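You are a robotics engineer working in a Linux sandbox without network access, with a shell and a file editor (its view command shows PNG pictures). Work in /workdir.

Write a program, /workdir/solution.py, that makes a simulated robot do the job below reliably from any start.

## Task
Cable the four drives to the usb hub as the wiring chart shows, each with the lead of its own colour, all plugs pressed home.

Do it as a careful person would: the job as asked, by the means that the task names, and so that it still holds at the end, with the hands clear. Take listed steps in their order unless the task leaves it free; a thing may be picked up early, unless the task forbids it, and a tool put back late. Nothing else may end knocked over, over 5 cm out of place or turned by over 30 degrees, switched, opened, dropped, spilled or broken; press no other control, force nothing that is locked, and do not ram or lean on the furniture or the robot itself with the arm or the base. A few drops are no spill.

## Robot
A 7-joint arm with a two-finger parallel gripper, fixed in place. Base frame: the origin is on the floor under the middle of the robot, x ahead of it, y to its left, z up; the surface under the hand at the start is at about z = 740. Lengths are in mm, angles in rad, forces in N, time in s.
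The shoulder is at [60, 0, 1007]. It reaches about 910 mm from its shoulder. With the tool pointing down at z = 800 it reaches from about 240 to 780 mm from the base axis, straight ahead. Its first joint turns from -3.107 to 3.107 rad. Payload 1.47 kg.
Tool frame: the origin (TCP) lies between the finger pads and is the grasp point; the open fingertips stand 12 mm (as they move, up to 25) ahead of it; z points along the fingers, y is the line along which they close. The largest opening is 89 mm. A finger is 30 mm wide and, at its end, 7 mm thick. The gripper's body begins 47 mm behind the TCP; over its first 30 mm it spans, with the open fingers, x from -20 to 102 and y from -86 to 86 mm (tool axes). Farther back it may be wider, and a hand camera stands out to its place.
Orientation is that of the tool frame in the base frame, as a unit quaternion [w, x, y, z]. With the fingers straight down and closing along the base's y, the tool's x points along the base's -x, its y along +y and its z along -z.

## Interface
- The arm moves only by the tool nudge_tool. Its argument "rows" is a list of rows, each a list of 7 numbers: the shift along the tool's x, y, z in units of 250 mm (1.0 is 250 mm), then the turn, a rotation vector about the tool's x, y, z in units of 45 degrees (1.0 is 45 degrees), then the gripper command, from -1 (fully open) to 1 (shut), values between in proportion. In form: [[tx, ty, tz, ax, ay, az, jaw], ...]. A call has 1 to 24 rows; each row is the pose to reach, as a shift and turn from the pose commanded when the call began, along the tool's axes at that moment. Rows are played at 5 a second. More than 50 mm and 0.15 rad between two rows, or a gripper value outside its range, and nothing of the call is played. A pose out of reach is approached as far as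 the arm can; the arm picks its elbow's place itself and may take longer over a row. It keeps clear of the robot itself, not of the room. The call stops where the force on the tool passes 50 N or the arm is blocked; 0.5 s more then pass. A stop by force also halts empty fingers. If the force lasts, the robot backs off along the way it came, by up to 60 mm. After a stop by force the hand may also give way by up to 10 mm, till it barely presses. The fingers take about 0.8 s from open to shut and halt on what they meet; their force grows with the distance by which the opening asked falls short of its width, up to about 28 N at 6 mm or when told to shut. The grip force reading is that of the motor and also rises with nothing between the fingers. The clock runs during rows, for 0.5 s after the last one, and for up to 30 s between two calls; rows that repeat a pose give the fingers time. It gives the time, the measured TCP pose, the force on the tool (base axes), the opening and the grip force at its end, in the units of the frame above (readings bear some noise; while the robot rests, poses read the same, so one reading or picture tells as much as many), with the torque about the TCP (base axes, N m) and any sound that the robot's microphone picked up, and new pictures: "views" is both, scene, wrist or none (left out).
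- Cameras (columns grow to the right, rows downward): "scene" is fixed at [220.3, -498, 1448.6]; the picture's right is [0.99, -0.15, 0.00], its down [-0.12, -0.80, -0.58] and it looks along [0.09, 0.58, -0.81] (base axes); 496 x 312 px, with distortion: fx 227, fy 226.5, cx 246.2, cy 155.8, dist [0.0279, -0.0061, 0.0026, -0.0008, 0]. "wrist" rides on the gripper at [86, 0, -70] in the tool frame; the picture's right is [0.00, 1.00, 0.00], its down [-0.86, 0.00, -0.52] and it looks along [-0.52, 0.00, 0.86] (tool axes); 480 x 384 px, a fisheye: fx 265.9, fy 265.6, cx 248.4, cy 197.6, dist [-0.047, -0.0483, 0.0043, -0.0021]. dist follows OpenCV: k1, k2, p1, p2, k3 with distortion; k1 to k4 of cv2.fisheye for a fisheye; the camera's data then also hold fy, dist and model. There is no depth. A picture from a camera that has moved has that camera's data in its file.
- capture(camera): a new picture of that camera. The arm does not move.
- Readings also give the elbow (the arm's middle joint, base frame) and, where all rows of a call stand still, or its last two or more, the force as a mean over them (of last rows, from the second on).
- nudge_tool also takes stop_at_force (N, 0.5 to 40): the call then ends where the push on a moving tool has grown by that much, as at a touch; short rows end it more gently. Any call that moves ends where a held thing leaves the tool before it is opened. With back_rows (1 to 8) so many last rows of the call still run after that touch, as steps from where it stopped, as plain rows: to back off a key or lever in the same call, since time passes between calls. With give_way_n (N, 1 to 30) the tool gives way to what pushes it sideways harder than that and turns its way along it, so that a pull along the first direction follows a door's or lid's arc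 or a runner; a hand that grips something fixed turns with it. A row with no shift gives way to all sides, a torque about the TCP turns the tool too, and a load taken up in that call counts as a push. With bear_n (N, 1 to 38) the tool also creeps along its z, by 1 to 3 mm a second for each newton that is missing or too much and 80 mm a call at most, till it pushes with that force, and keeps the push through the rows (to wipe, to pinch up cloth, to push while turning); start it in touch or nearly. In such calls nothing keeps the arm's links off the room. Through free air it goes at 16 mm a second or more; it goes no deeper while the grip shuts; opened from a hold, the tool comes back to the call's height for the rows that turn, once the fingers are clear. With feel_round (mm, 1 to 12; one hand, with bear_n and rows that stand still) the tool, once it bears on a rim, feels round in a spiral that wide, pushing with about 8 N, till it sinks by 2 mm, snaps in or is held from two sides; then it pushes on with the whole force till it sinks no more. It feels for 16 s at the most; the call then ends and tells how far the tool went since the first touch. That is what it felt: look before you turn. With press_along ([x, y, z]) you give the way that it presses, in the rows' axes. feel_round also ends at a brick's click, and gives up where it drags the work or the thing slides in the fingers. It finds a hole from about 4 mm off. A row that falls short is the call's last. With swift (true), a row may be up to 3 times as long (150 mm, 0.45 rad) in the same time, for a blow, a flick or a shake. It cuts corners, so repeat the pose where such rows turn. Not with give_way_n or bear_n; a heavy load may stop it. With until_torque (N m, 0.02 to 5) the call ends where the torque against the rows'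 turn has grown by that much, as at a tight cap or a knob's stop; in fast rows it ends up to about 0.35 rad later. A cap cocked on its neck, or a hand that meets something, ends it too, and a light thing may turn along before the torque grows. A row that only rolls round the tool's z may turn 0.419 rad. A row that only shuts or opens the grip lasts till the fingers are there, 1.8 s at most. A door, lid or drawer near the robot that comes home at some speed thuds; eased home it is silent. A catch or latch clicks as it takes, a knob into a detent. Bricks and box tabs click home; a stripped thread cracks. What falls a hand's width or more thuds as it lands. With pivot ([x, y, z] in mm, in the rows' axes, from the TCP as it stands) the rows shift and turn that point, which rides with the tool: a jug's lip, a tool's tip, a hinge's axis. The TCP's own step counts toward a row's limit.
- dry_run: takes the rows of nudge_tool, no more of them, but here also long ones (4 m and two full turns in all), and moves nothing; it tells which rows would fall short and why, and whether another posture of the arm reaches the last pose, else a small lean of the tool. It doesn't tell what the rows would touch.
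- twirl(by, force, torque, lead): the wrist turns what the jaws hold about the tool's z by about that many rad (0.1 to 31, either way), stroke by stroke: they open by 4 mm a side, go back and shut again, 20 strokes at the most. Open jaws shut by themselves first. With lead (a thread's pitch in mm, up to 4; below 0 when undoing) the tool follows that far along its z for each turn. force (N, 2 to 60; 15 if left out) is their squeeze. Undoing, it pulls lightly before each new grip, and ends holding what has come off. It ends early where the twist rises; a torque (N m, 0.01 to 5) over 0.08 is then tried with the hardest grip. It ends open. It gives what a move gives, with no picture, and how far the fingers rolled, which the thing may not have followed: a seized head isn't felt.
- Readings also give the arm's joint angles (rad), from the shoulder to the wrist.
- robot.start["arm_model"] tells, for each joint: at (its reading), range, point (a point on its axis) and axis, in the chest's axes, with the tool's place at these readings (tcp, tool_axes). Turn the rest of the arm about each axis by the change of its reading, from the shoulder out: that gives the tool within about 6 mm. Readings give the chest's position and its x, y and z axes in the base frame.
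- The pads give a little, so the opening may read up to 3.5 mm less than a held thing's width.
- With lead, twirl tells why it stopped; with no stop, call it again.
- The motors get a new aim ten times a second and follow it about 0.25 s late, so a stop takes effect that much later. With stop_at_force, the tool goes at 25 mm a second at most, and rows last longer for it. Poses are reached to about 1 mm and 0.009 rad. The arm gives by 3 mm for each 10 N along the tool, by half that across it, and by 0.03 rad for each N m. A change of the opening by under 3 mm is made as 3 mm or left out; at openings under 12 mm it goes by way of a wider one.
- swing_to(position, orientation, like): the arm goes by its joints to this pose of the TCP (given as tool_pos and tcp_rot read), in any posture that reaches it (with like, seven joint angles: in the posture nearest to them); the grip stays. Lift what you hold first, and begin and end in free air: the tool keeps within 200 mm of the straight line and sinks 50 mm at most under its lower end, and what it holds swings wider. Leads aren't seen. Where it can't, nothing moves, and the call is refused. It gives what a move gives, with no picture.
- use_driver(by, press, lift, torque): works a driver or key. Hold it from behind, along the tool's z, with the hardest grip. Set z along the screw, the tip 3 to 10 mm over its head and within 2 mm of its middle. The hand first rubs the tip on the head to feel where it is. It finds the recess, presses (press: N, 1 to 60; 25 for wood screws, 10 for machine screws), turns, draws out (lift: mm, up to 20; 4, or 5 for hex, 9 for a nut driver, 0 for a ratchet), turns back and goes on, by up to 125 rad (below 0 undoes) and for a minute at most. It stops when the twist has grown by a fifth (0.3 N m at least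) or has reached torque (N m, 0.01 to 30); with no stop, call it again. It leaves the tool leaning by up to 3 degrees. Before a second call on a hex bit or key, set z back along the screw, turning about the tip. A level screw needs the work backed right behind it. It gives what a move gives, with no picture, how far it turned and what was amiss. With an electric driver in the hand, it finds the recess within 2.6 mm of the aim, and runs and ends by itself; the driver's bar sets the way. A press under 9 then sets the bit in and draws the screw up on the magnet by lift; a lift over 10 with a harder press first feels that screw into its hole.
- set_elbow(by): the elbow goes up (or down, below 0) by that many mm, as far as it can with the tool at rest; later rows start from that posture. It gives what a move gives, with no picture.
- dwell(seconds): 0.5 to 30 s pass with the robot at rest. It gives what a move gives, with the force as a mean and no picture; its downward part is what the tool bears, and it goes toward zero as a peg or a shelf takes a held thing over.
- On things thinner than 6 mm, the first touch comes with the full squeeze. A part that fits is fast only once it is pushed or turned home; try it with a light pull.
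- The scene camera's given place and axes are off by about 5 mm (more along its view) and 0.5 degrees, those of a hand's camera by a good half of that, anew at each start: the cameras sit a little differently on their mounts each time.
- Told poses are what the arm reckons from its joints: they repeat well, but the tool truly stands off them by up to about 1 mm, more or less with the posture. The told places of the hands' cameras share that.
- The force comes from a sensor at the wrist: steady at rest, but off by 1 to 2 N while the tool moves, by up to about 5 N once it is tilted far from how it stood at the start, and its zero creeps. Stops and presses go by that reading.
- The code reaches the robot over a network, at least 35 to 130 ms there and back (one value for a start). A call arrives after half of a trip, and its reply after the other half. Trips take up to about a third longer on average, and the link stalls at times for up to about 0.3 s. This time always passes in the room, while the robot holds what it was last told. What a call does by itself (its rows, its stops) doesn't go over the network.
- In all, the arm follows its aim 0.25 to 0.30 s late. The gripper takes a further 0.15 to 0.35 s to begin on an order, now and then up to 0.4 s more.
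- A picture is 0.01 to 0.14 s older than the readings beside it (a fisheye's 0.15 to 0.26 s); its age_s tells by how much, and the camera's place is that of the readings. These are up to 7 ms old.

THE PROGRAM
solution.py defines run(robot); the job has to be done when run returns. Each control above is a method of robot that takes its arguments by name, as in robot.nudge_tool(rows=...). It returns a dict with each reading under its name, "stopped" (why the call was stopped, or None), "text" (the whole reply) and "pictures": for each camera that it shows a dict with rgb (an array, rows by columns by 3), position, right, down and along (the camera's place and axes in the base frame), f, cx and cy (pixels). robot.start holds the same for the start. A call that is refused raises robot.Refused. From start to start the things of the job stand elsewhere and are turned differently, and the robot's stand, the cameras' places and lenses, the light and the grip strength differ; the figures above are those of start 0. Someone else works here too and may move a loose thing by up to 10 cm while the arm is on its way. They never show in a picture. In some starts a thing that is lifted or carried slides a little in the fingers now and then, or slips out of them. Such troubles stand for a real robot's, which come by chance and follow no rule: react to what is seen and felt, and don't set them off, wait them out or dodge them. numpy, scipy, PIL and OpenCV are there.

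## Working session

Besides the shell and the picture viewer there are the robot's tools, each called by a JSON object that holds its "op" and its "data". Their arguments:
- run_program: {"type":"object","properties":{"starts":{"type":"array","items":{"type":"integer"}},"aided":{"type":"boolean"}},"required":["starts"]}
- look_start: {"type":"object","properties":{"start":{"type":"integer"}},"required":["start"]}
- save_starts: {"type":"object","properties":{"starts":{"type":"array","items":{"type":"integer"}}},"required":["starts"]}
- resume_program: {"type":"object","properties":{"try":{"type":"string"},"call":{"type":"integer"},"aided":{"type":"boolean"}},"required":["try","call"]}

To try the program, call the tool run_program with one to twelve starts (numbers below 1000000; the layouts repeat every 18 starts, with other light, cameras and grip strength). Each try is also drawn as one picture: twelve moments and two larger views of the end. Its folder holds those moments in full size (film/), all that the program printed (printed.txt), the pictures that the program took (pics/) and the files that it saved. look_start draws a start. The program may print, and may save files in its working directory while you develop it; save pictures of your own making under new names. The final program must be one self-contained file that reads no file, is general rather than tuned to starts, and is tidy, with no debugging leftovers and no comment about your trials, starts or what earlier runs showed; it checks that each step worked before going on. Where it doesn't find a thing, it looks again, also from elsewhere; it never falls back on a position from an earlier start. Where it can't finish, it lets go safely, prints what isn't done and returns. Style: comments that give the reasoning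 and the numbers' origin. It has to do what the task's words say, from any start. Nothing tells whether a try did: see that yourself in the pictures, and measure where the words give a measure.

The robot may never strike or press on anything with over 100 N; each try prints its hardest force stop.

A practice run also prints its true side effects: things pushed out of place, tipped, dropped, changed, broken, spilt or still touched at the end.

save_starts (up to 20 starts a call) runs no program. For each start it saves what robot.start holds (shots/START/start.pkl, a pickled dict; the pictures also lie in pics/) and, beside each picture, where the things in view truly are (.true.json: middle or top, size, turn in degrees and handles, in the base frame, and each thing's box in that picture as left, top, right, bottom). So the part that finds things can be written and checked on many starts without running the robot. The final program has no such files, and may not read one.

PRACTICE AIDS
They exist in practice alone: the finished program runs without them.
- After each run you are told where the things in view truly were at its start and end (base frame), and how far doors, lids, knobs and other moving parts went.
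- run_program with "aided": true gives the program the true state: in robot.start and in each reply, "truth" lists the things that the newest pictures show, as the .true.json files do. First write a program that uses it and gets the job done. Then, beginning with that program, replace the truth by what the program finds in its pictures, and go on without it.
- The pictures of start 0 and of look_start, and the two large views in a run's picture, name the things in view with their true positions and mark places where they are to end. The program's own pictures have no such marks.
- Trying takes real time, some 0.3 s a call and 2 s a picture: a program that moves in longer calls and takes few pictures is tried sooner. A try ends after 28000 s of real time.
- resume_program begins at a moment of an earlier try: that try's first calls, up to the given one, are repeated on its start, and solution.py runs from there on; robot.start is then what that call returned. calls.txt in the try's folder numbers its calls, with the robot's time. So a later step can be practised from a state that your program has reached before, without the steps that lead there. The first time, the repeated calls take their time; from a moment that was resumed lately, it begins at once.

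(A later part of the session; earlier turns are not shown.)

{"op": "run_program", "data": {"starts": [307,310,312,313,314,315,316,317,319,320,322,323], "aided": true}}

```text
start 307: the program ran to its end; ended at 35 s after 30 calls; force stops 0; side effects: none; picture: runs/046_start307/film.png
truly, at the start (base frame, mm): red usb lead middle [414.0, 427.0, 743.0]; red usb plug middle [297.0, 325.0, 744.0], turned -44.0 degrees; red usb plug middle [513.0, 546.0, 744.0], turned -44.0 degrees; yellow usb lead middle [169.0, 659.0, 743.0]; yellow usb plug middle [62.0, 546.0, 744.0], turned -48.0 degrees; yellow usb plug middle [293.0, 752.0, 744.0], turned -48.0 degrees; green usb lead middle [234.0, 591.0, 743.0]; green usb plug middle [162.0, 458.0, 744.0], turned -33.0 degrees; green usb plug middle [331.0, 717.0, 744.0], turned -33.0 degrees; blue usb lead middle [487.0, 380.0, 743.0]; blue usb plug middle [362.0, 288.0, 744.0], turned -49.0 degrees; blue usb plug middle [596.0, 491.0, 744.0], turned -49.0 degrees; usb hub middle [268.0, 484.0, 764.0], turned -47.0 degrees; drive bank middle [370.0, 575.0, 785.0], turned -45.0 degrees
truly, at the end (base frame, mm): red usb lead middle [414.0, 427.0, 743.0]; red usb plug middle [297.0, 325.0, 744.0], turned -44.0 degrees; red usb plug middle [513.0, 546.0, 744.0], turned -44.0 degrees; yellow usb lead middle [169.0, 659.0, 743.0]; yellow usb plug middle [62.0, 546.0, 744.0], turned -48.0 degrees; yellow usb plug middle [293.0, 752.0, 744.0], turned -48.0 degrees; green usb lead middle [234.0, 591.0, 743.0]; green usb plug middle [162.0, 458.0, 744.0], turned -33.0 degrees; green usb plug middle [331.0, 717.0, 744.0], turned -33.0 degrees; blue usb lead middle [487.0, 380.0, 743.0]; blue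 usb plug middle [362.0, 288.0, 744.0], turned -49.0 degrees; blue usb plug middle [596.0, 491.0, 744.0], turned -49.0 degrees
truly, parts that move: brown card box left front ear turns from 90 (shut) to 0 (open) degrees: -0 at the start, -0 to -0 on the way, -0 at the end; brown card box inner wall turns from 90 (shut) to 0 (open) degrees: 0 at the start, 0 to 0 on the way, 0 at the end; brown card box wall top turns from 90 (shut) to 0 (open) degrees: -0 at the start, -0 to -0 on the way, -0 at the end; brown card box left side turns from 90 (shut) to 0 (open) degrees: 0 at the start, 0 to 0 on the way, 0 at the end; brown card box front wall turns from 90 (shut) to 0 (open) degrees: -0 at the start, -0 to -0 on the way, -0 at the end
Looking again: no free way was found for the arm.
Looking again: no free way was found for the arm.
Looking again: no free way was found for the arm.
Looking again: no free way was found for the arm.
Not done: the hub, the drives and the chart were not found, so nothing was plugged in.
real 30 cpu 4

start 310: the program ran to its end; ended at 2074 s after 1264 calls; force stops 0; side effects: none; picture: runs/046_start310/film.png
truly, at the start (base frame, mm): red usb lead middle [438.0, -68.0, 743.0]; red usb plug middle [284.0, -46.0, 744.0], turned -94.0 degrees; red usb plug middle [594.0, -66.0, 744.0], turned -94.0 degrees; yellow usb lead middle [452.0, 276.0, 743.0]; yellow usb plug middle [302.0, 235.0, 744.0], turned -79.0 degrees; yellow usb plug middle [607.0, 292.0, 744.0], turned -79.0 degrees; green usb lead middle [430.0, 204.0, 743.0]; green usb plug middle [275.0, 198.0, 744.0], turned -92.0 degrees; green usb plug middle [585.0, 185.0, 744.0], turned -92.0 degrees; blue usb lead middle [510.0, -156.0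, 743.0]; blue usb plug middle [357.0, -129.0, 744.0], turned -95.0 degrees; blue usb plug middle [665.0, -157.0, 744.0], turned -95.0 degrees; door lever middle [89.0, 572.0, 1021.0], turned to -0.0 degrees (shut 0.0, open 40.0); usb hub middle [375.0, 60.0, 764.0], turned -94.0 degrees; drive bank middle [510.0, 65.0, 785.0], turned -88.0 degrees
truly, at the end (base frame, mm): red usb lead middle [447.0, 62.0, 881.0]; red usb plug middle [477.0, 125.0, 844.0], turned -178.0 degrees; red usb plug middle [371.0, 39.0, 801.0], turned -4.0 degrees; yellow usb lead middle [430.0, 141.0, 879.0]; yellow usb plug middle [478.0, 85.0, 843.0], turned 3.0 degrees; yellow usb plug middle [375.0, 123.0, 801.0], turned 176.0 degrees; green usb lead middle [440.0, 1.0, 841.0]; green usb plug middle [367.0, -3.0, 801.0], turned 178.0 degrees; green usb plug middle [479.0, 43.0, 843.0], turned 2.0 degrees; blue usb lead middle [448.0, 69.0, 846.0]; blue usb plug middle [480.0, 1.0, 843.0], turned 3.0 degrees; blue usb plug middle [373.0, 81.0, 801.0], turned -4.0 degrees; door lever middle [89.0, 572.0, 1021.0], turned to -0.0 degrees (shut 0.0, open 40.0); usb hub middle [375.0, 60.0, 764.0], turned -94.0 degrees; drive bank middle [510.0, 65.0, 785.0], turned -88.0 degrees
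truly, parts that move: door lever turns from 0 (shut) to 40 (open) degrees: -0 at the start, -0 to -0 on the way, -0 at the end; brown card box left side turns from 90 (shut) to 0 (open) degrees: 0 at the start, 0 to 0 on the way, 0 at the end; brown card box left front ear turns from 90 (shut) to 0 (open) degrees: -0 at the start, -0 to -0 on the way, -0 at the end; brown card box wall top turns from 90 (shut) to 0 (open) degrees: -0 at the start, -0 to -0 on the way, -0 at the end; brown card box front wall turns from 90 (shut) to 0 (open) degrees: -0 at the start, -0 to -0 on the way, -0 at the end; brown card box inner wall turns from 90 (shut) to 0 (open) degrees: 0 at the start, 0 to 0 on the way, 0 at the end; brown card box left back ear turns from 90 (shut) to 0 (open) degrees: 0 at the start, 0 to 0 on the way, 0 at the end; brown card box left lid wing turns from 90 (shut) to 0 (open) degrees: 0 at the start, 0 to 0 on the way, 0 at the end
Trying again: the yellow plug slipped: the fingers are 4 mm apart.
Trying again: the fingers are 3 mm apart, not 6 mm as on a plug.
Trying again: the fingers are 3 mm apart, not 6 mm as on a plug.
Trying again: the fingers are 9 mm apart, not 6 mm as on a plug.
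All eight plugs are home.
real 2236 cpu 208

start 312: the program ran to its end; ended at 35 s after 29 calls; force stops 0; side effects: none; picture: runs/046_start312/film.png
truly, at the start (base frame, mm): red usb lead middle [393.0, 371.0, 743.0]; red usb plug middle [266.0, 281.0, 744.0], turned -50.0 degrees; red usb plug middle [504.0, 480.0, 744.0], turned -50.0 degrees; yellow usb lead middle [167.0, 633.0, 743.0]; yellow usb plug middle [55.0, 525.0, 744.0], turned -51.0 degrees; yellow usb plug middle [294.0, 722.0, 744.0], turned -50.0 degrees; green usb lead middle [222.0, 533.0, 743.0]; green usb plug middle [137.0, 403.0, 744.0], turned -38.0 degrees; green usb plug middle [326.0, 648.0, 744.0], turned -38.0 degrees; blue usb lead middle [499.0, 338.0, 743.0]; blue usb plug middle [404.0, 216.0, 744.0], turned -33.0 degrees; blue usb plug middle [574.0, 475.0, 744.0], turned -33.0 degrees; usb hub middle [270.0, 411.0, 764.0], turned -45.0 degrees; drive bank middle [366.0, 505.0, 785.0], turned -43.0 degrees; power pack middle [580.0, 297.0, 753.0], turned 49.0 degrees
truly, at the end (base frame, mm): red usb lead middle [393.0, 371.0, 743.0]; red usb plug middle [266.0, 281.0, 744.0], turned -50.0 degrees; red usb plug middle [504.0, 480.0, 744.0], turned -50.0 degrees; yellow usb lead middle [167.0, 633.0, 743.0]; yellow usb plug middle [55.0, 525.0, 744.0], turned -51.0 degrees; yellow usb plug middle [294.0, 722.0, 744.0], turned -50.0 degrees; green usb lead middle [222.0, 533.0, 743.0]; green usb plug middle [137.0, 403.0, 744.0], turned -38.0 degrees; green usb plug middle [326.0, 648.0, 744.0], turned -38.0 degrees; blue usb lead middle [499.0, 338.0, 743.0]; blue usb plug middle [404.0, 216.0, 744.0], turned -33.0 degrees; blue usb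 plug middle [574.0, 475.0, 744.0], turned -33.0 degrees
truly, parts that move: brown card box left front ear turns from 90 (shut) to 0 (open) degrees: -0 at the start, -0 to -0 on the way, -0 at the end; brown card box left side turns from 90 (shut) to 0 (open) degrees: 0 at the start, 0 to 0 on the way, 0 at the end; brown card box inner wall turns from 90 (shut) to 0 (open) degrees: 0 at the start, 0 to 0 on the way, 0 at the end; brown card box wall top turns from 90 (shut) to 0 (open) degrees: -0 at the start, -0 to -0 on the way, -0 at the end; brown card box front wall turns from 90 (shut) to 0 (open) degrees: -0 at the start, -0 to -0 on the way, -0 at the end
Looking again: no free way was found for the arm.
Looking again: no free way was found for the arm.
Looking again: no free way was found for the arm.
Looking again: no free way was found for the arm.
Not done: the hub, the drives and the chart were not found, so nothing was plugged in.
real 26 cpu 4

start 313: the program ran to its end; ended at 1704 s after 1045 calls; force stops 0; side effects: none; picture: runs/046_start313/film.png
truly, at the start (base frame, mm): red usb lead middle [447.0, -150.0, 743.0]; red usb plug middle [311.0, -82.0, 744.0], turned -108.0 degrees; red usb plug middle [596.0, -174.0, 744.0], turned -95.0 degrees; yellow usb lead middle [436.0, 247.0, 743.0]; yellow usb plug middle [280.0, 242.0, 744.0], turned -93.0 degrees; yellow usb plug middle [590.0, 228.0, 744.0], turned -93.0 degrees; green usb lead middle [419.0, 150.0, 744.0]; green usb plug middle [277.0, 108.0, 744.0], turned -69.0 degrees; green usb plug middle [576.0, 153.0, 744.0], turned -83.0 degrees; blue usb lead middle [450.0, -138.0, 744.0]; blue usb plug middle [295.0, -131.0, 744.0], turned -88.0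 degrees; blue usb plug middle [605.0, -121.0, 744.0], turned -89.0 degrees; drive bank middle [511.0, 36.0, 785.0], turned -92.0 degrees; usb hub middle [379.0, 47.0, 764.0], turned -93.0 degrees; wiring chart middle [758.0, 84.0, 873.0], turned -92.0 degrees; power pack middle [520.0, -250.0, 753.0], turned 4.0 degrees
truly, at the end (base frame, mm): red usb lead middle [434.0, 47.0, 833.0]; red usb plug middle [482.0, 100.0, 843.0], turned 180.0 degrees; red usb plug middle [372.0, 27.0, 802.0], turned -3.0 degrees; yellow usb lead middle [458.0, 120.0, 872.0]; yellow usb plug middle [378.0, 111.0, 801.0], turned 179.0 degrees; yellow usb plug middle [480.0, 59.0, 843.0], turned 178.0 degrees; green usb lead middle [406.0, -35.0, 882.0]; green usb plug middle [479.0, 17.0, 843.0], turned -2.0 degrees; green usb plug middle [371.0, -15.0, 801.0], turned -1.0 degrees; blue usb lead middle [456.0, 51.0, 873.0]; blue usb plug middle [477.0, -26.0, 843.0], turned -3.0 degrees; blue usb plug middle [376.0, 68.0, 801.0], turned 175.0 degrees; drive bank middle [511.0, 36.0, 785.0], turned -92.0 degrees; usb hub middle [379.0, 47.0, 764.0], turned -93.0 degrees; wiring chart middle [758.0, 84.0, 873.0], turned -92.0 degrees; power pack middle [520.0, -250.0, 753.0], turned 4.0 degrees
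truly, parts that move: door lever turns from 0 (shut) to 40 (open) degrees: -0 at the start, -0 to -0 on the way, -0 at the end; brown card box left side turns from 90 (shut) to 0 (open) degrees: 0 at the start, 0 to 0 on the way, 0 at the end; brown card box left front ear turns from 90 (shut) to 0 (open) degrees: -0 at the start, -0 to -0 on the way, -0 at the end; brown card box wall top turns from 90 (shut) to 0 (open) degrees: -0 at the start, -0 to -0 on the way, -0 at the end; brown card box front wall turns from 90 (shut) to 0 (open) degrees: -0 at the start, -0 to -0 on the way, -0 at the end; brown card box inner wall turns from 90 (shut) to 0 (open) degrees: 0 at the start, 0 to 0 on the way, 0 at the end; brown card box left back ear turns from 90 (shut) to 0 (open) degrees: 0 at the start, 0 to 0 on the way, 0 at the end; brown card box left lid wing turns from 90 (shut) to 0 (open) degrees: 0 at the start, 0 to 0 on the way, 0 at the end
Trying again: a move ended early (stopped in row 1: the held thing left the tool; the commanded pose is now the measured one).
Trying again: the fingers are 16 mm apart, not 9 mm as on a plug.
Trying again: the green plug was not found in its port.
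Trying again: the green plug was not found in its port.
All eight plugs are home.
real 1965 cpu 135

start 314: the program ran to its end; ended at 32 s after 31 calls; force stops 0; side effects: none; picture: runs/046_start314/film.png
truly, at the start (base frame, mm): red usb lead middle [444.0, 393.0, 743.0]; red usb plug middle [320.0, 299.0, 744.0], turned -48.0 degrees; red usb plug middle [551.0, 505.0, 744.0], turned -48.0 degrees; yellow usb lead middle [191.0, 653.0, 743.0]; yellow usb plug middle [68.0, 557.0, 744.0], turned -57.0 degrees; yellow usb plug middle [327.0, 728.0, 744.0], turned -57.0 degrees; green usb lead middle [252.0, 609.0, 743.0]; green usb plug middle [152.0, 489.0, 744.0], turned -45.0 degrees; green usb plug middle [369.0, 710.0, 744.0], turned -45.0 degrees; blue usb lead middle [511.0, 331.0, 743.0]; blue usb plug middle [374.0, 257.0, 744.0], turned -57.0 degrees; blue usb plug middle [634.0, 426.0, 744.0], turned -57.0 degrees; usb hub middle [299.0, 441.0, 764.0], turned -45.0 degrees; door lever middle [-271.0, 609.0, 1021.0], turned to -0.0 degrees (shut 0.0, open 40.0); drive bank middle [405.0, 544.0, 785.0], turned -45.0 degrees
truly, at the end (base frame, mm): red usb lead middle [444.0, 393.0, 743.0]; red usb plug middle [320.0, 299.0, 744.0], turned -48.0 degrees; red usb plug middle [551.0, 505.0, 744.0], turned -48.0 degrees; yellow usb lead middle [191.0, 653.0, 743.0]; yellow usb plug middle [68.0, 557.0, 744.0], turned -57.0 degrees; yellow usb plug middle [327.0, 728.0, 744.0], turned -57.0 degrees; green usb lead middle [252.0, 609.0, 743.0]; green usb plug middle [152.0, 489.0, 744.0], turned -45.0 degrees; green usb plug middle [369.0, 710.0, 744.0], turned -45.0 degrees; blue usb lead middle [511.0, 331.0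, 743.0]; blue usb plug middle [374.0, 257.0, 744.0], turned -57.0 degrees; blue usb plug middle [634.0, 426.0, 744.0], turned -57.0 degrees
truly, parts that move: door lever turns from 0 (shut) to 40 (open) degrees: -0 at the start, -0 to -0 on the way, -0 at the end; brown card box left front ear turns from 90 (shut) to 0 (open) degrees: -0 at the start, -0 to -0 on the way, -0 at the end; brown card box left side turns from 90 (shut) to 0 (open) degrees: 0 at the start, 0 to 0 on the way, 0 at the end; brown card box inner wall turns from 90 (shut) to 0 (open) degrees: 0 at the start, 0 to 0 on the way, 0 at the end; brown card box wall top turns from 90 (shut) to 0 (open) degrees: -0 at the start, -0 to -0 on the way, -0 at the end; brown card box front wall turns from 90 (shut) to 0 (open) degrees: -0 at the start, -0 to -0 on the way, -0 at the end
Looking again: no free way was found for the arm.
Looking again: no free way was found for the arm.
Looking again: no free way was found for the arm.
Looking again: no free way was found for the arm.
Not done: the hub, the drives and the chart were not found, so nothing was plugged in.
real 28 cpu 4

start 315: the program ran to its end; ended at 31 s after 29 calls; force stops 0; side effects: none; picture: runs/046_start315/film.png
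truly, at the start (base frame, mm): red usb lead middle [379.0, 324.0, 743.0]; red usb plug middle [258.0, 226.0, 744.0], turned -46.0 degrees; red usb plug middle [482.0, 440.0, 744.0], turned -46.0 degrees; yellow usb lead middle [142.0, 593.0, 743.0]; yellow usb plug middle [63.0, 458.0, 744.0], turned -35.0 degrees; yellow usb plug middle [240.0, 713.0, 744.0], turned -35.0 degrees; green usb lead middle [194.0, 535.0, 743.0]; green usb plug middle [94.0, 416.0, 744.0], turned -45.0 degrees; green usb plug middle [312.0, 636.0, 744.0], turned -45.0 degrees; blue usb lead middle [425.0, 294.0, 743.0]; blue usb plug middle [296.0, 208.0, 744.0], turned -52.0 degrees; blue usb plug middle [538.0, 401.0, 744.0], turned -52.0 degrees; drive bank middle [315.0, 467.0, 785.0], turned -43.0 degrees; power pack middle [544.0, 262.0, 753.0], turned 49.0 degrees; usb hub middle [215.0, 372.0, 764.0], turned -46.0 degrees; brown card box left side middle [547.0, 156.0, 741.0], turned to 0.0 degrees (shut 90.0, open 0.0)
truly, at the end (base frame, mm): red usb lead middle [379.0, 324.0, 743.0]; red usb plug middle [258.0, 226.0, 744.0], turned -46.0 degrees; red usb plug middle [482.0, 440.0, 744.0], turned -46.0 degrees; yellow usb lead middle [142.0, 593.0, 743.0]; yellow usb plug middle [63.0, 458.0, 744.0], turned -35.0 degrees; yellow usb plug middle [240.0, 713.0, 744.0], turned -35.0 degrees; green usb lead middle [194.0, 535.0, 743.0]; green usb plug middle [94.0, 416.0, 744.0], turned -45.0 degrees; green usb plug middle [312.0, 636.0, 744.0], turned -45.0 degrees; blue usb lead middle [425.0, 294.0, 743.0]; blue usb plug middle [296.0, 208.0, 744.0], turned -52.0 degrees; blue usb plug middle [538.0, 401.0, 744.0], turned -52.0 degrees
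truly, parts that move: brown card box left side turns from 90 (shut) to 0 (open) degrees: 0 at the start, 0 to 0 on the way, 0 at the end; brown card box left front ear turns from 90 (shut) to 0 (open) degrees: -0 at the start, -0 to -0 on the way, -0 at the end; brown card box left back ear turns from 90 (shut) to 0 (open) degrees: 0 at the start, 0 to 0 on the way, 0 at the end; brown card box inner wall turns from 90 (shut) to 0 (open) degrees: 0 at the start, 0 to 0 on the way, 0 at the end; brown card box wall top turns from 90 (shut) to 0 (open) degrees: -0 at the start, -0 to -0 on the way, -0 at the end; brown card box front wall turns from 90 (shut) to 0 (open) degrees: -0 at the start, -0 to -0 on the way, -0 at the end; brown card box right front ear turns from 90 (shut) to 0 (open) degrees: -0 at the start, -0 to -0 on the way, -0 at the end
Looking again: no free way was found for the arm.
Looking again: no free way was found for the arm.
Looking again: no free way was found for the arm.
Looking again: no free way was found for the arm.
Not done: the hub, the drives and the chart were not found, so nothing was plugged in.
real 28 cpu 4

start 316: the program ran to its end; ended at 33 s after 29 calls; force stops 0; side effects: none; picture: runs/046_start316/film.png
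truly, at the start (base frame, mm): red usb lead middle [355.0, 356.0, 743.0]; red usb plug middle [239.0, 253.0, 744.0], turned -44.0 degrees; red usb plug middle [452.0, 477.0, 744.0], turned -44.0 degrees; yellow usb lead middle [118.0, 633.0, 743.0]; yellow usb plug middle [34.0, 502.0, 744.0], turned -37.0 degrees; yellow usb plug middle [222.0, 749.0, 744.0], turned -37.0 degrees; green usb lead middle [196.0, 565.0, 743.0]; green usb plug middle [75.0, 467.0, 744.0], turned -56.0 degrees; green usb plug middle [331.0, 643.0, 744.0], turned -56.0 degrees; blue usb lead middle [422.0, 311.0, 743.0]; blue usb plug middle [321.0, 194.0, 744.0], turned -36.0 degrees; blue usb plug middle [504.0, 443.0, 744.0], turned -36.0 degrees; power pack middle [509.0, 297.0, 753.0], turned 49.0 degrees; brown card box left side middle [512.0, 191.0, 741.0], turned to 0.0 degrees (shut 90.0, open 0.0); drive bank middle [298.0, 479.0, 785.0], turned -47.0 degrees; brown card box left back ear middle [579.0, 258.0, 741.0], turned to 0.0 degrees (shut 90.0, open 0.0)
truly, at the end (base frame, mm): red usb lead middle [355.0, 356.0, 743.0]; red usb plug middle [239.0, 253.0, 744.0], turned -44.0 degrees; red usb plug middle [452.0, 477.0, 744.0], turned -44.0 degrees; yellow usb lead middle [118.0, 633.0, 743.0]; yellow usb plug middle [34.0, 502.0, 744.0], turned -37.0 degrees; yellow usb plug middle [222.0, 749.0, 744.0], turned -37.0 degrees; green usb lead middle [196.0, 565.0, 743.0]; green usb plug middle [75.0, 467.0, 744.0], turned -56.0 degrees; green usb plug middle [331.0, 643.0, 744.0], turned -56.0 degrees; blue usb lead middle [422.0, 311.0, 743.0]; blue usb plug middle [321.0, 194.0, 744.0], turned -36.0 degrees; blue usb plug middle [504.0, 443.0, 744.0], turned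 -36.0 degrees
truly, parts that move: brown card box left side turns from 90 (shut) to 0 (open) degrees: 0 at the start, 0 to 0 on the way, 0 at the end; brown card box left back ear turns from 90 (shut) to 0 (open) degrees: 0 at the start, 0 to 0 on the way, 0 at the end; brown card box left front ear turns from 90 (shut) to 0 (open) degrees: -0 at the start, -0 to -0 on the way, -0 at the end; brown card box front wall turns from 90 (shut) to 0 (open) degrees: -0 at the start, -0 to -0 on the way, -0 at the end; brown card box inner wall turns from 90 (shut) to 0 (open) degrees: 0 at the start, 0 to 0 on the way, 0 at the end; brown card box wall top turns from 90 (shut) to 0 (open) degrees: -0 at the start, -0 to -0 on the way, -0 at the end; brown card box right front ear turns from 90 (shut) to 0 (open) degrees: -0 at the start, -0 to -0 on the way, -0 at the end
Looking again: no free way was found for the arm.
Looking again: no free way was found for the arm.
Looking again: no free way was found for the arm.
Looking again: no free way was found for the arm.
Not done: the hub, the drives and the chart were not found, so nothing was plugged in.
real 27 cpu 4

start 317: the program ran to its end; ended at 1717 s after 992 calls; force stops 1, the hardest at 50 N; side effects: none; picture: runs/046_start317/film.png
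truly, at the start (base frame, mm): red usb lead middle [497.0, 42.0, 743.0]; red usb plug middle [341.0, 25.0, 744.0], turned -78.0 degrees; red usb plug middle [644.0, 89.0, 744.0], turned -78.0 degrees; yellow usb lead middle [484.0, 290.0, 744.0]; yellow usb plug middle [339.0, 348.0, 744.0], turned -115.0 degrees; yellow usb plug middle [619.0, 215.0, 744.0], turned -110.0 degrees; green usb lead middle [480.0, 302.0, 743.0]; green usb plug middle [327.0, 286.0, 744.0], turned -97.0 degrees; green usb plug middle [634.0, 294.0, 744.0], turned -91.0 degrees; blue usb lead middle [483.0, -44.0, 743.0]; blue usb plug middle [330.0, -22.0, 744.0], turned -93.0 degrees; blue usb plug middle [639.0, -40.0, 744.0], turned -93.0 degrees; usb hub middle [372.0, 159.0, 764.0], turned -92.0 degrees
truly, at the end (base frame, mm): red usb lead middle [393.0, 191.0, 887.0]; red usb plug middle [469.0, 204.0, 843.0], turned -180.0 degrees; red usb plug middle [368.0, 138.0, 801.0], turned 178.0 degrees; yellow usb lead middle [421.0, 186.0, 836.0]; yellow usb plug middle [470.0, 162.0, 843.0], turned 2.0 degrees; yellow usb plug middle [370.0, 223.0, 801.0], turned 180.0 degrees; green usb lead middle [394.0, 86.0, 874.0]; green usb plug middle [367.0, 96.0, 801.0], turned -2.0 degrees; green usb plug middle [471.0, 120.0, 843.0], turned 0.0 degrees; blue usb lead middle [428.0, 148.0, 880.0]; blue usb plug middle [472.0, 78.0, 843.0], turned 179.0 degrees; blue usb plug middle [369.0, 180.0, 801.0], turned 177.0 degrees; usb hub middle [373.0, 159.0, 764.0], turned -92.0 degrees; drive bank middle [502.0, 141.0, 785.0], turned -89.0 degrees
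truly, parts that move: door lever turns from 0 (shut) to 40 (open) degrees: -0 at the start, -0 to -0 on the way, -0 at the end; brown card box left side turns from 90 (shut) to 0 (open) degrees: 0 at the start, 0 to 0 on the way, 0 at the end; brown card box left front ear turns from 90 (shut) to 0 (open) degrees: -0 at the start, -0 to -0 on the way, -0 at the end; brown card box left back ear turns from 90 (shut) to 0 (open) degrees: 0 at the start, 0 to 0 on the way, 0 at the end; brown card box wall top turns from 90 (shut) to 0 (open) degrees: -0 at the start, -0 to -0 on the way, -0 at the end; brown card box front wall turns from 90 (shut) to 0 (open) degrees: -0 at the start, -0 to -0 on the way, -0 at the end; brown card box inner wall turns from 90 (shut) to 0 (open) degrees: 0 at the start, 0 to 0 on the way, 0 at the end; brown card box left lid wing turns from 90 (shut) to 0 (open) degrees: 0 at the start, 0 to 0 on the way, 0 at the end
Trying again: the blue plug slipped: the fingers are 3 mm apart.
Trying again: the fingers are 4 mm apart, not 6 mm as on a plug.
Trying again: the fingers are 3 mm apart, not 6 mm as on a plug.
All eight plugs are home.
real 2146 cpu 156

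start 319: the program ran to its end; ended at 4705 s after 2694 calls; force stops 0; side effects: none; picture: runs/046_start319/film.png
truly, at the start (base frame, mm): red usb lead middle [433.0, -103.0, 743.0]; red usb plug middle [278.0, -90.0, 744.0], turned -90.0 degrees; red usb plug middle [588.0, -91.0, 744.0], turned -90.0 degrees; yellow usb lead middle [456.0, 275.0, 743.0]; yellow usb plug middle [303.0, 302.0, 744.0], turned -105.0 degrees; yellow usb plug middle [602.0, 223.0, 744.0], turned -105.0 degrees; green usb lead middle [469.0, 218.0, 743.0]; green usb plug middle [315.0, 242.0, 744.0], turned -103.0 degrees; green usb plug middle [617.0, 170.0, 744.0], turned -103.0 degrees; blue usb lead middle [440.0, -166.0, 743.0]; blue usb plug middle [286.0, -149.0, 744.0], turned -92.0 degrees; blue usb plug middle [596.0, -158.0, 744.0], turned -92.0 degrees; door lever middle [89.0, 572.0, 1021.0], turned to -0.0 degrees (shut 0.0, open 40.0); usb hub middle [376.0, 55.0, 764.0], turned -93.0 degrees
truly, at the end (base frame, mm): red usb lead middle [424.0, 75.0, 866.0]; red usb plug middle [494.0, 108.0, 843.0], turned -10.0 degrees; red usb plug middle [373.0, 38.0, 802.0], turned -5.0 degrees; yellow usb lead middle [443.0, 71.0, 864.0]; yellow usb plug middle [487.0, 67.0, 843.0], turned 170.0 degrees; yellow usb plug middle [378.0, 122.0, 801.0], turned 175.0 degrees; green usb lead middle [429.0, 44.0, 867.0]; green usb plug middle [481.0, 25.0, 843.0], turned -9.0 degrees; green usb plug middle [369.0, -4.0, 801.0], turned 178.0 degrees; blue usb lead middle [434.0, 70.0, 861.0]; blue usb plug middle [474.0, -16.0, 843.0], turned -10.0 degrees; blue usb plug middle [375.0, 80.0, 801.0], turned 175.0 degrees; usb hub middle [378.0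, 59.0, 764.0], turned -93.0 degrees; door lever middle [89.0, 572.0, 1021.0], turned to -0.0 degrees (shut 0.0, open 40.0); drive bank middle [515.0, 41.0, 785.0], turned -99.0 degrees
truly, parts that move: door lever turns from 0 (shut) to 40 (open) degrees: -0 at the start, -0 to -0 on the way, -0 at the end; brown card box left side turns from 90 (shut) to 0 (open) degrees: 0 at the start, 0 to 0 on the way, 0 at the end; brown card box left front ear turns from 90 (shut) to 0 (open) degrees: -0 at the start, -0 to -0 on the way, -0 at the end; brown card box wall top turns from 90 (shut) to 0 (open) degrees: -0 at the start, -0 to -0 on the way, -0 at the end; brown card box front wall turns from 90 (shut) to 0 (open) degrees: -0 at the start, -0 to -0 on the way, -0 at the end; brown card box inner wall turns from 90 (shut) to 0 (open) degrees: 0 at the start, 0 to 0 on the way, 0 at the end; brown card box left back ear turns from 90 (shut) to 0 (open) degrees: 0 at the start, 0 to 0 on the way, 0 at the end; brown card box left lid wing turns from 90 (shut) to 0 (open) degrees: 0 at the start, 0 to 0 on the way, 0 at the end
n the tool changed by as much as was asked; the commanded pose now lies on the row's line, as far along as the tool got).
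A view was left out: a pose is out of reach.
Trying again: the red lead cannot be taken.
A view was left out: a pose is out of reach.
Trying again: the red lead cannot be taken.
A view was left out: a pose is out of reach.
Trying again: the red lead cannot be taken.
A view was left out: a pose is out of reach.
Trying again: the red lead cannot be taken.
A view was left out: a pose is out of reach.
Trying again: the red lead cannot be taken.
A view was left out: a pose is out of reach.
Trying again: the red lead cannot be taken.
A view was left out: a pose is out of reach.
Trying again: the red cable was missed.
A view was left out: a pose is out of reach.
Trying again: the red lead cannot be taken.
A view was left out: a pose is out of reach.
Trying again: the red cable was missed.
A view was left out: a pose is out of reach.
Trying again: the red lead cannot be taken.
A view was left out: a pose is out of reach.
Trying again: the red lead cannot be taken.
A view was left out: a pose is out of reach.
Trying again: the red lead cannot be taken.
A view was left out: a pose is out of reach.
Trying again: the red lead cannot be taken.
A view was left out: a pose is out of reach.
Trying again: the red lead cannot be taken.
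A view was left out: a pose is out of reach.
Trying again: the red lead cannot be taken.
A view was left out: a pose is out of reach.
Trying again: the red lead cannot be taken.
A view was left out: a pose is out of reach.
Trying again: the red lead cannot be taken.
A view was left out: a pose is out of reach.
Trying again: a move ended early (stopped in row 5: the force on the tool changed by as much as was asked; the commanded pose now lies on the row's line, as far along as the tool got).
Trying again: the fingers are 0 mm apart, not 16 mm as on a plug.
Trying again: the hand met something.
A view was left out: a pose is out of reach.
Trying again: a move ended early (stopped in row 5: the held thing left the tool; the commanded pose is now the measured one).
A view was left out: a pose is out of reach.
Trying again: a move ended early (stopped in row 4: the held thing left the tool; the commanded pose is now the measured one).
Trying again: the fingers are 0 mm apart, not 16 mm as on a plug.
A view was left out: a pose is out of reach.
Trying again: the red cable was missed.
All eight plugs are home.
real 4546 cpu 506

start 320: the program ran to its end; ended at 1424 s after 841 calls; force stops 0; side effects: none; picture: runs/046_start320/film.png
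truly, at the start (base frame, mm): red usb lead middle [481.0, -131.0, 743.0]; red usb plug middle [326.0, -119.0, 744.0], turned -90.0 degrees; red usb plug middle [636.0, -117.0, 744.0], turned -90.0 degrees; yellow usb lead middle [489.0, 185.0, 743.0]; yellow usb plug middle [334.0, 179.0, 744.0], turned -92.0 degrees; yellow usb plug middle [643.0, 166.0, 744.0], turned -92.0 degrees; green usb lead middle [467.0, 121.0, 743.0]; green usb plug middle [311.0, 113.0, 744.0], turned -92.0 degrees; green usb plug middle [621.0, 103.0, 744.0], turned -92.0 degrees; blue usb lead middle [458.0, -213.0, 743.0]; blue usb plug middle [303.0, -226.0, 744.0], turned -81.0 degrees; blue usb plug middle [609.0, -176.0, 744.0], turned -81.0 degrees; usb hub middle [358.0, -4.0, 764.0], turned -91.0 degrees; drive bank middle [505.0, -1.0, 785.0], turned -85.0 degrees; door lever middle [89.0, 522.0, 1021.0], turned to -0.0 degrees (shut 0.0, open 40.0)
truly, at the end (base frame, mm): red usb lead middle [412.0, -1.0, 891.0]; red usb plug middle [468.0, 59.0, 843.0], turned -175.0 degrees; red usb plug middle [354.0, -25.0, 801.0], turned 1.0 degrees; yellow usb lead middle [434.0, 77.0, 865.0]; yellow usb plug middle [355.0, 59.0, 801.0], turned -179.0 degrees; yellow usb plug middle [471.0, 18.0, 843.0], turned -175.0 degrees; green usb lead middle [401.0, -26.0, 893.0]; green usb plug middle [476.0, -25.0, 843.0], turned 4.0 degrees; green usb plug middle [353.0, -67.0, 801.0], turned 179.0 degrees; blue usb lead middle [409.0, -5.0, 880.0]; blue usb plug middle [478.0, -67.0, 844.0], turned 5.0 degrees; blue usb plug middle [353.0, 17.0, 802.0], turned -1.0 degrees; drive bank middle [505.0, -1.0, 785.0], turned -85.0 degrees; usb hub middle [358.0, -4.0, 764.0], turned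 -91.0 degrees; wiring chart middle [795.0, 59.0, 873.0], turned -85.0 degrees; power pack middle [520.0, -300.0, 753.0], turned 4.0 degrees
truly, parts that move: door lever turns from 0 (shut) to 40 (open) degrees: -0 at the start, -0 to -0 on the way, -0 at the end; brown card box left side turns from 90 (shut) to 0 (open) degrees: 0 at the start, 0 to 0 on the way, 0 at the end; brown card box left front ear turns from 90 (shut) to 0 (open) degrees: -0 at the start, -0 to -0 on the way, -0 at the end; brown card box wall top turns from 90 (shut) to 0 (open) degrees: -0 at the start, -0 to -0 on the way, -0 at the end; brown card box front wall turns from 90 (shut) to 0 (open) degrees: -0 at the start, -0 to -0 on the way, -0 at the end; brown card box left back ear turns from 90 (shut) to 0 (open) degrees: 0 at the start, 0 to 0 on the way, 0 at the end; brown card box left lid wing turns from 90 (shut) to 0 (open) degrees: 0 at the start, 0 to 0 on the way, 0 at the end; brown card box inner wall turns from 90 (shut) to 0 (open) degrees: 0 at the start, 0 to 0 on the way, 0 at the end
All eight plugs are home.
real 1654 cpu 117

start 322: the program ran to its end; ended at 1376 s after 836 calls; force stops 1, the hardest at 50 N; side effects: none; picture: runs/046_start322/film.png
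truly, at the start (base frame, mm): red usb lead middle [470.0, 30.0, 743.0]; red usb plug middle [315.0, 21.0, 744.0], turned -82.0 degrees; red usb plug middle [622.0, 65.0, 744.0], turned -82.0 degrees; yellow usb lead middle [453.0, 349.0, 743.0]; yellow usb plug middle [299.0, 327.0, 744.0], turned -89.0 degrees; yellow usb plug middle [607.0, 340.0, 744.0], turned -94.0 degrees; green usb lead middle [441.0, 350.0, 744.0]; green usb plug middle [289.0, 370.0, 744.0], turned -98.0 degrees; green usb plug middle [585.0, 296.0, 744.0], turned -104.0 degrees; blue usb lead middle [444.0, -56.0, 743.0]; blue usb plug middle [289.0, -44.0, 744.0], turned -90.0 degrees; blue usb plug middle [599.0, -42.0, 744.0], turned -90.0 degrees; door lever middle [89.0, 672.0, 1021.0], turned to -0.0 degrees (shut 0.0, open 40.0); usb hub middle [374.0, 157.0, 764.0], turned -92.0 degrees
truly, at the end (base frame, mm): red usb lead middle [406.0, 200.0, 883.0]; red usb plug middle [484.0, 219.0, 843.0], turned 173.0 degrees; red usb plug middle [370.0, 136.0, 801.0], turned 179.0 degrees; yellow usb lead middle [460.0, 235.0, 862.0]; yellow usb plug middle [373.0, 221.0, 802.0], turned 179.0 degrees; yellow usb plug middle [481.0, 178.0, 844.0], turned 173.0 degrees; green usb lead middle [419.0, 74.0, 883.0]; green usb plug middle [475.0, 134.0, 843.0], turned 174.0 degrees; green usb plug middle [368.0, 94.0, 801.0], turned 0.0 degrees; blue usb lead middle [460.0, 157.0, 871.0]; blue usb plug middle [471.0, 93.0, 843.0], turned -6.0 degrees; blue usb plug middle [372.0, 178.0, 802.0], turned -1.0 degrees; usb hub middle [374.0, 157.0, 764.0], turned -92.0 degrees; drive bank middle [509.0, 152.0, 785.0], turned -97.0 degrees
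truly, parts that move: door lever turns from 0 (shut) to 40 (open) degrees: -0 at the start, -0 to -0 on the way, -0 at the end; brown card box left side turns from 90 (shut) to 0 (open) degrees: 0 at the start, 0 to 0 on the way, 0 at the end; brown card box left front ear turns from 90 (shut) to 0 (open) degrees: -0 at the start, -0 to -0 on the way, -0 at the end; brown card box left back ear turns from 90 (shut) to 0 (open) degrees: 0 at the start, 0 to 0 on the way, 0 at the end; brown card box wall top turns from 90 (shut) to 0 (open) degrees: -0 at the start, -0 to -0 on the way, -0 at the end; brown card box front wall turns from 90 (shut) to 0 (open) degrees: -0 at the start, -0 to -0 on the way, -0 at the end; brown card box inner wall turns from 90 (shut) to 0 (open) degrees: 0 at the start, 0 to 0 on the way, 0 at the end; brown card box left lid wing turns from 90 (shut) to 0 (open) degrees: 0 at the start, 0 to 0 on the way, 0 at the end
Looking again: no free way was found for the arm.
A view was left out: a pose is out of reach.
Trying again: the fingers are 3 mm apart, not 6 mm as on a plug.
A view was left out: a pose is out of reach.
All eight plugs are home.
real 1695 cpu 112

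start 323: the program ran to its end; ended at 31 s after 29 calls; force stops 0; side effects: none; picture: runs/046_start323/film.png
truly, at the start (base frame, mm): red usb lead middle [472.0, 355.0, 743.0]; red usb plug middle [353.0, 253.0, 744.0], turned -45.0 degrees; red usb plug middle [572.0, 473.0, 744.0], turned -45.0 degrees; yellow usb lead middle [268.0, 621.0, 743.0]; yellow usb plug middle [159.0, 509.0, 744.0], turned -49.0 degrees; yellow usb plug middle [393.0, 713.0, 744.0], turned -49.0 degrees; green usb lead middle [278.0, 538.0, 743.0]; green usb plug middle [190.0, 410.0, 744.0], turned -39.0 degrees; green usb plug middle [386.0, 650.0, 744.0], turned -39.0 degrees; blue usb lead middle [525.0, 316.0, 743.0]; blue usb plug middle [399.0, 225.0, 744.0], turned -50.0 degrees; blue usb plug middle [635.0, 426.0, 744.0], turned -50.0 degrees; usb hub middle [328.0, 400.0, 764.0], turned -44.0 degrees; drive bank middle [423.0, 501.0, 785.0], turned -45.0 degrees; power pack middle [650.0, 297.0, 753.0], turned 49.0 degrees; brown card box left front ear middle [584.0, 122.0, 741.0], turned to -0.0 degrees (shut 90.0, open 0.0)
truly, at the end (base frame, mm): red usb lead middle [472.0, 355.0, 743.0]; red usb plug middle [353.0, 253.0, 744.0], turned -45.0 degrees; red usb plug middle [572.0, 473.0, 744.0], turned -45.0 degrees; yellow usb lead middle [268.0, 621.0, 743.0]; yellow usb plug middle [159.0, 509.0, 744.0], turned -49.0 degrees; yellow usb plug middle [393.0, 713.0, 744.0], turned -49.0 degrees; green usb lead middle [278.0, 538.0, 743.0]; green usb plug middle [190.0, 410.0, 744.0], turned -39.0 degrees; green usb plug middle [386.0, 650.0, 744.0], turned -39.0 degrees; blue usb lead middle [525.0, 316.0, 743.0]; blue usb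 plug middle [399.0, 225.0, 744.0], turned -50.0 degrees; blue usb plug middle [635.0, 426.0, 744.0], turned -50.0 degrees
truly, parts that move: brown card box left front ear turns from 90 (shut) to 0 (open) degrees: -0 at the start, -0 to -0 on the way, -0 at the end; brown card box left side turns from 90 (shut) to 0 (open) degrees: 0 at the start, 0 to 0 on the way, 0 at the end; brown card box inner wall turns from 90 (shut) to 0 (open) degrees: 0 at the start, 0 to 0 on the way, 0 at the end; brown card box wall top turns from 90 (shut) to 0 (open) degrees: -0 at the start, -0 to -0 on the way, -0 at the end; brown card box front wall turns from 90 (shut) to 0 (open) degrees: -0 at the start, -0 to -0 on the way, -0 at the end
Looking again: no free way was found for the arm.
Looking again: no free way was found for the arm.
Looking again: no free way was found for the arm.
Looking again: no free way was found for the arm.
Not done: the hub, the drives and the chart were not found, so nothing was plugged in.
real 27 cpu 4
```

```bash
cd /workdir; wc -l src/*.py; cat dev/build.sh; cat dev/x5.py; grep -n "def " src/f_job.py
```

```text
   190 src/a_head.py
   222 src/b_view.py
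   440 src/c_bench.py
   215 src/d_arm.py
   449 src/e_plan.py
   588 src/f_job.py
  2104 total
#!/bin/bash
# dev/build.sh [extra.py]: dev build with logging;  dev/build.sh final: clean build
cd /workdir
if [ "$1" = final ]; then cat src/*.py | grep -v 'DBG' > solution.py; else cat src/*.py $1 dev/devtail.py > solution.py; fi
python3 -m py_compile solution.py && wc -l solution.py

# test of the search by hand
_find = Job.find_bench
Job.find_bench = lambda self, aside, by_hand: _find(self, aside, not by_hand)
18:    def __init__(self, arm, port, aim):
25:    def seat(self, twists, count):
49:    def touch_down(self):
57:    def sunk(self, since=None):
60:    def blocked(self):
64:    def twisted(self):
67:    def press(self, force):
72:    def search(self, twists, count):
100:    def __init__(self, robot):
110:    def here(self):
113:    def most_pull(self, lead):
118:    def swing(self, stand, lead=None):
123:        def wary(goal):
138:    def travel(self, stand, lead=None, **carrying):
142:    def picture(self):
148:    def look(self, place, heading, lean):
161:    def look_from(self, stand):
168:    def look_round(self, outlooks):
183:    def set_rows(self, rows):
187:    def sweep(self):
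197:    def find_bench(self, aside, by_hand):
233:    def feel_hub_top(self):
246:    def survey(self, elsewhere):
264:    def inspect(self, plug, colour, views):
289:    def take(self, plug, colour, hold, stand):
291:        def tool():
323:    def approach(self, goal):
327:    def sight_plug(self, plug, colour, needed=False):
336:    def sight_twice(self, plug, colour):
348:    def confirmed(match, colour):
354:    def check_grip(self, hold):
358:    def carry(self, step, halts, goal, least_gap):
374:    def lay_down(self, step, halts, stand):
379:    def put_back(self, step, halts):
391:    def fetch(self, colour):
404:    def insert(self, step, halts, held):
435:    def press_home(self, colour, name):
467:    def let_go(self):
487:    def anchor(self, plug, colour):
492:    def step_for(self, colour, bound):
514:    def choose(self):
521:    def advance(self):
545:    def get_ready(self):
557:    def work(self):
587:def run(robot):
```

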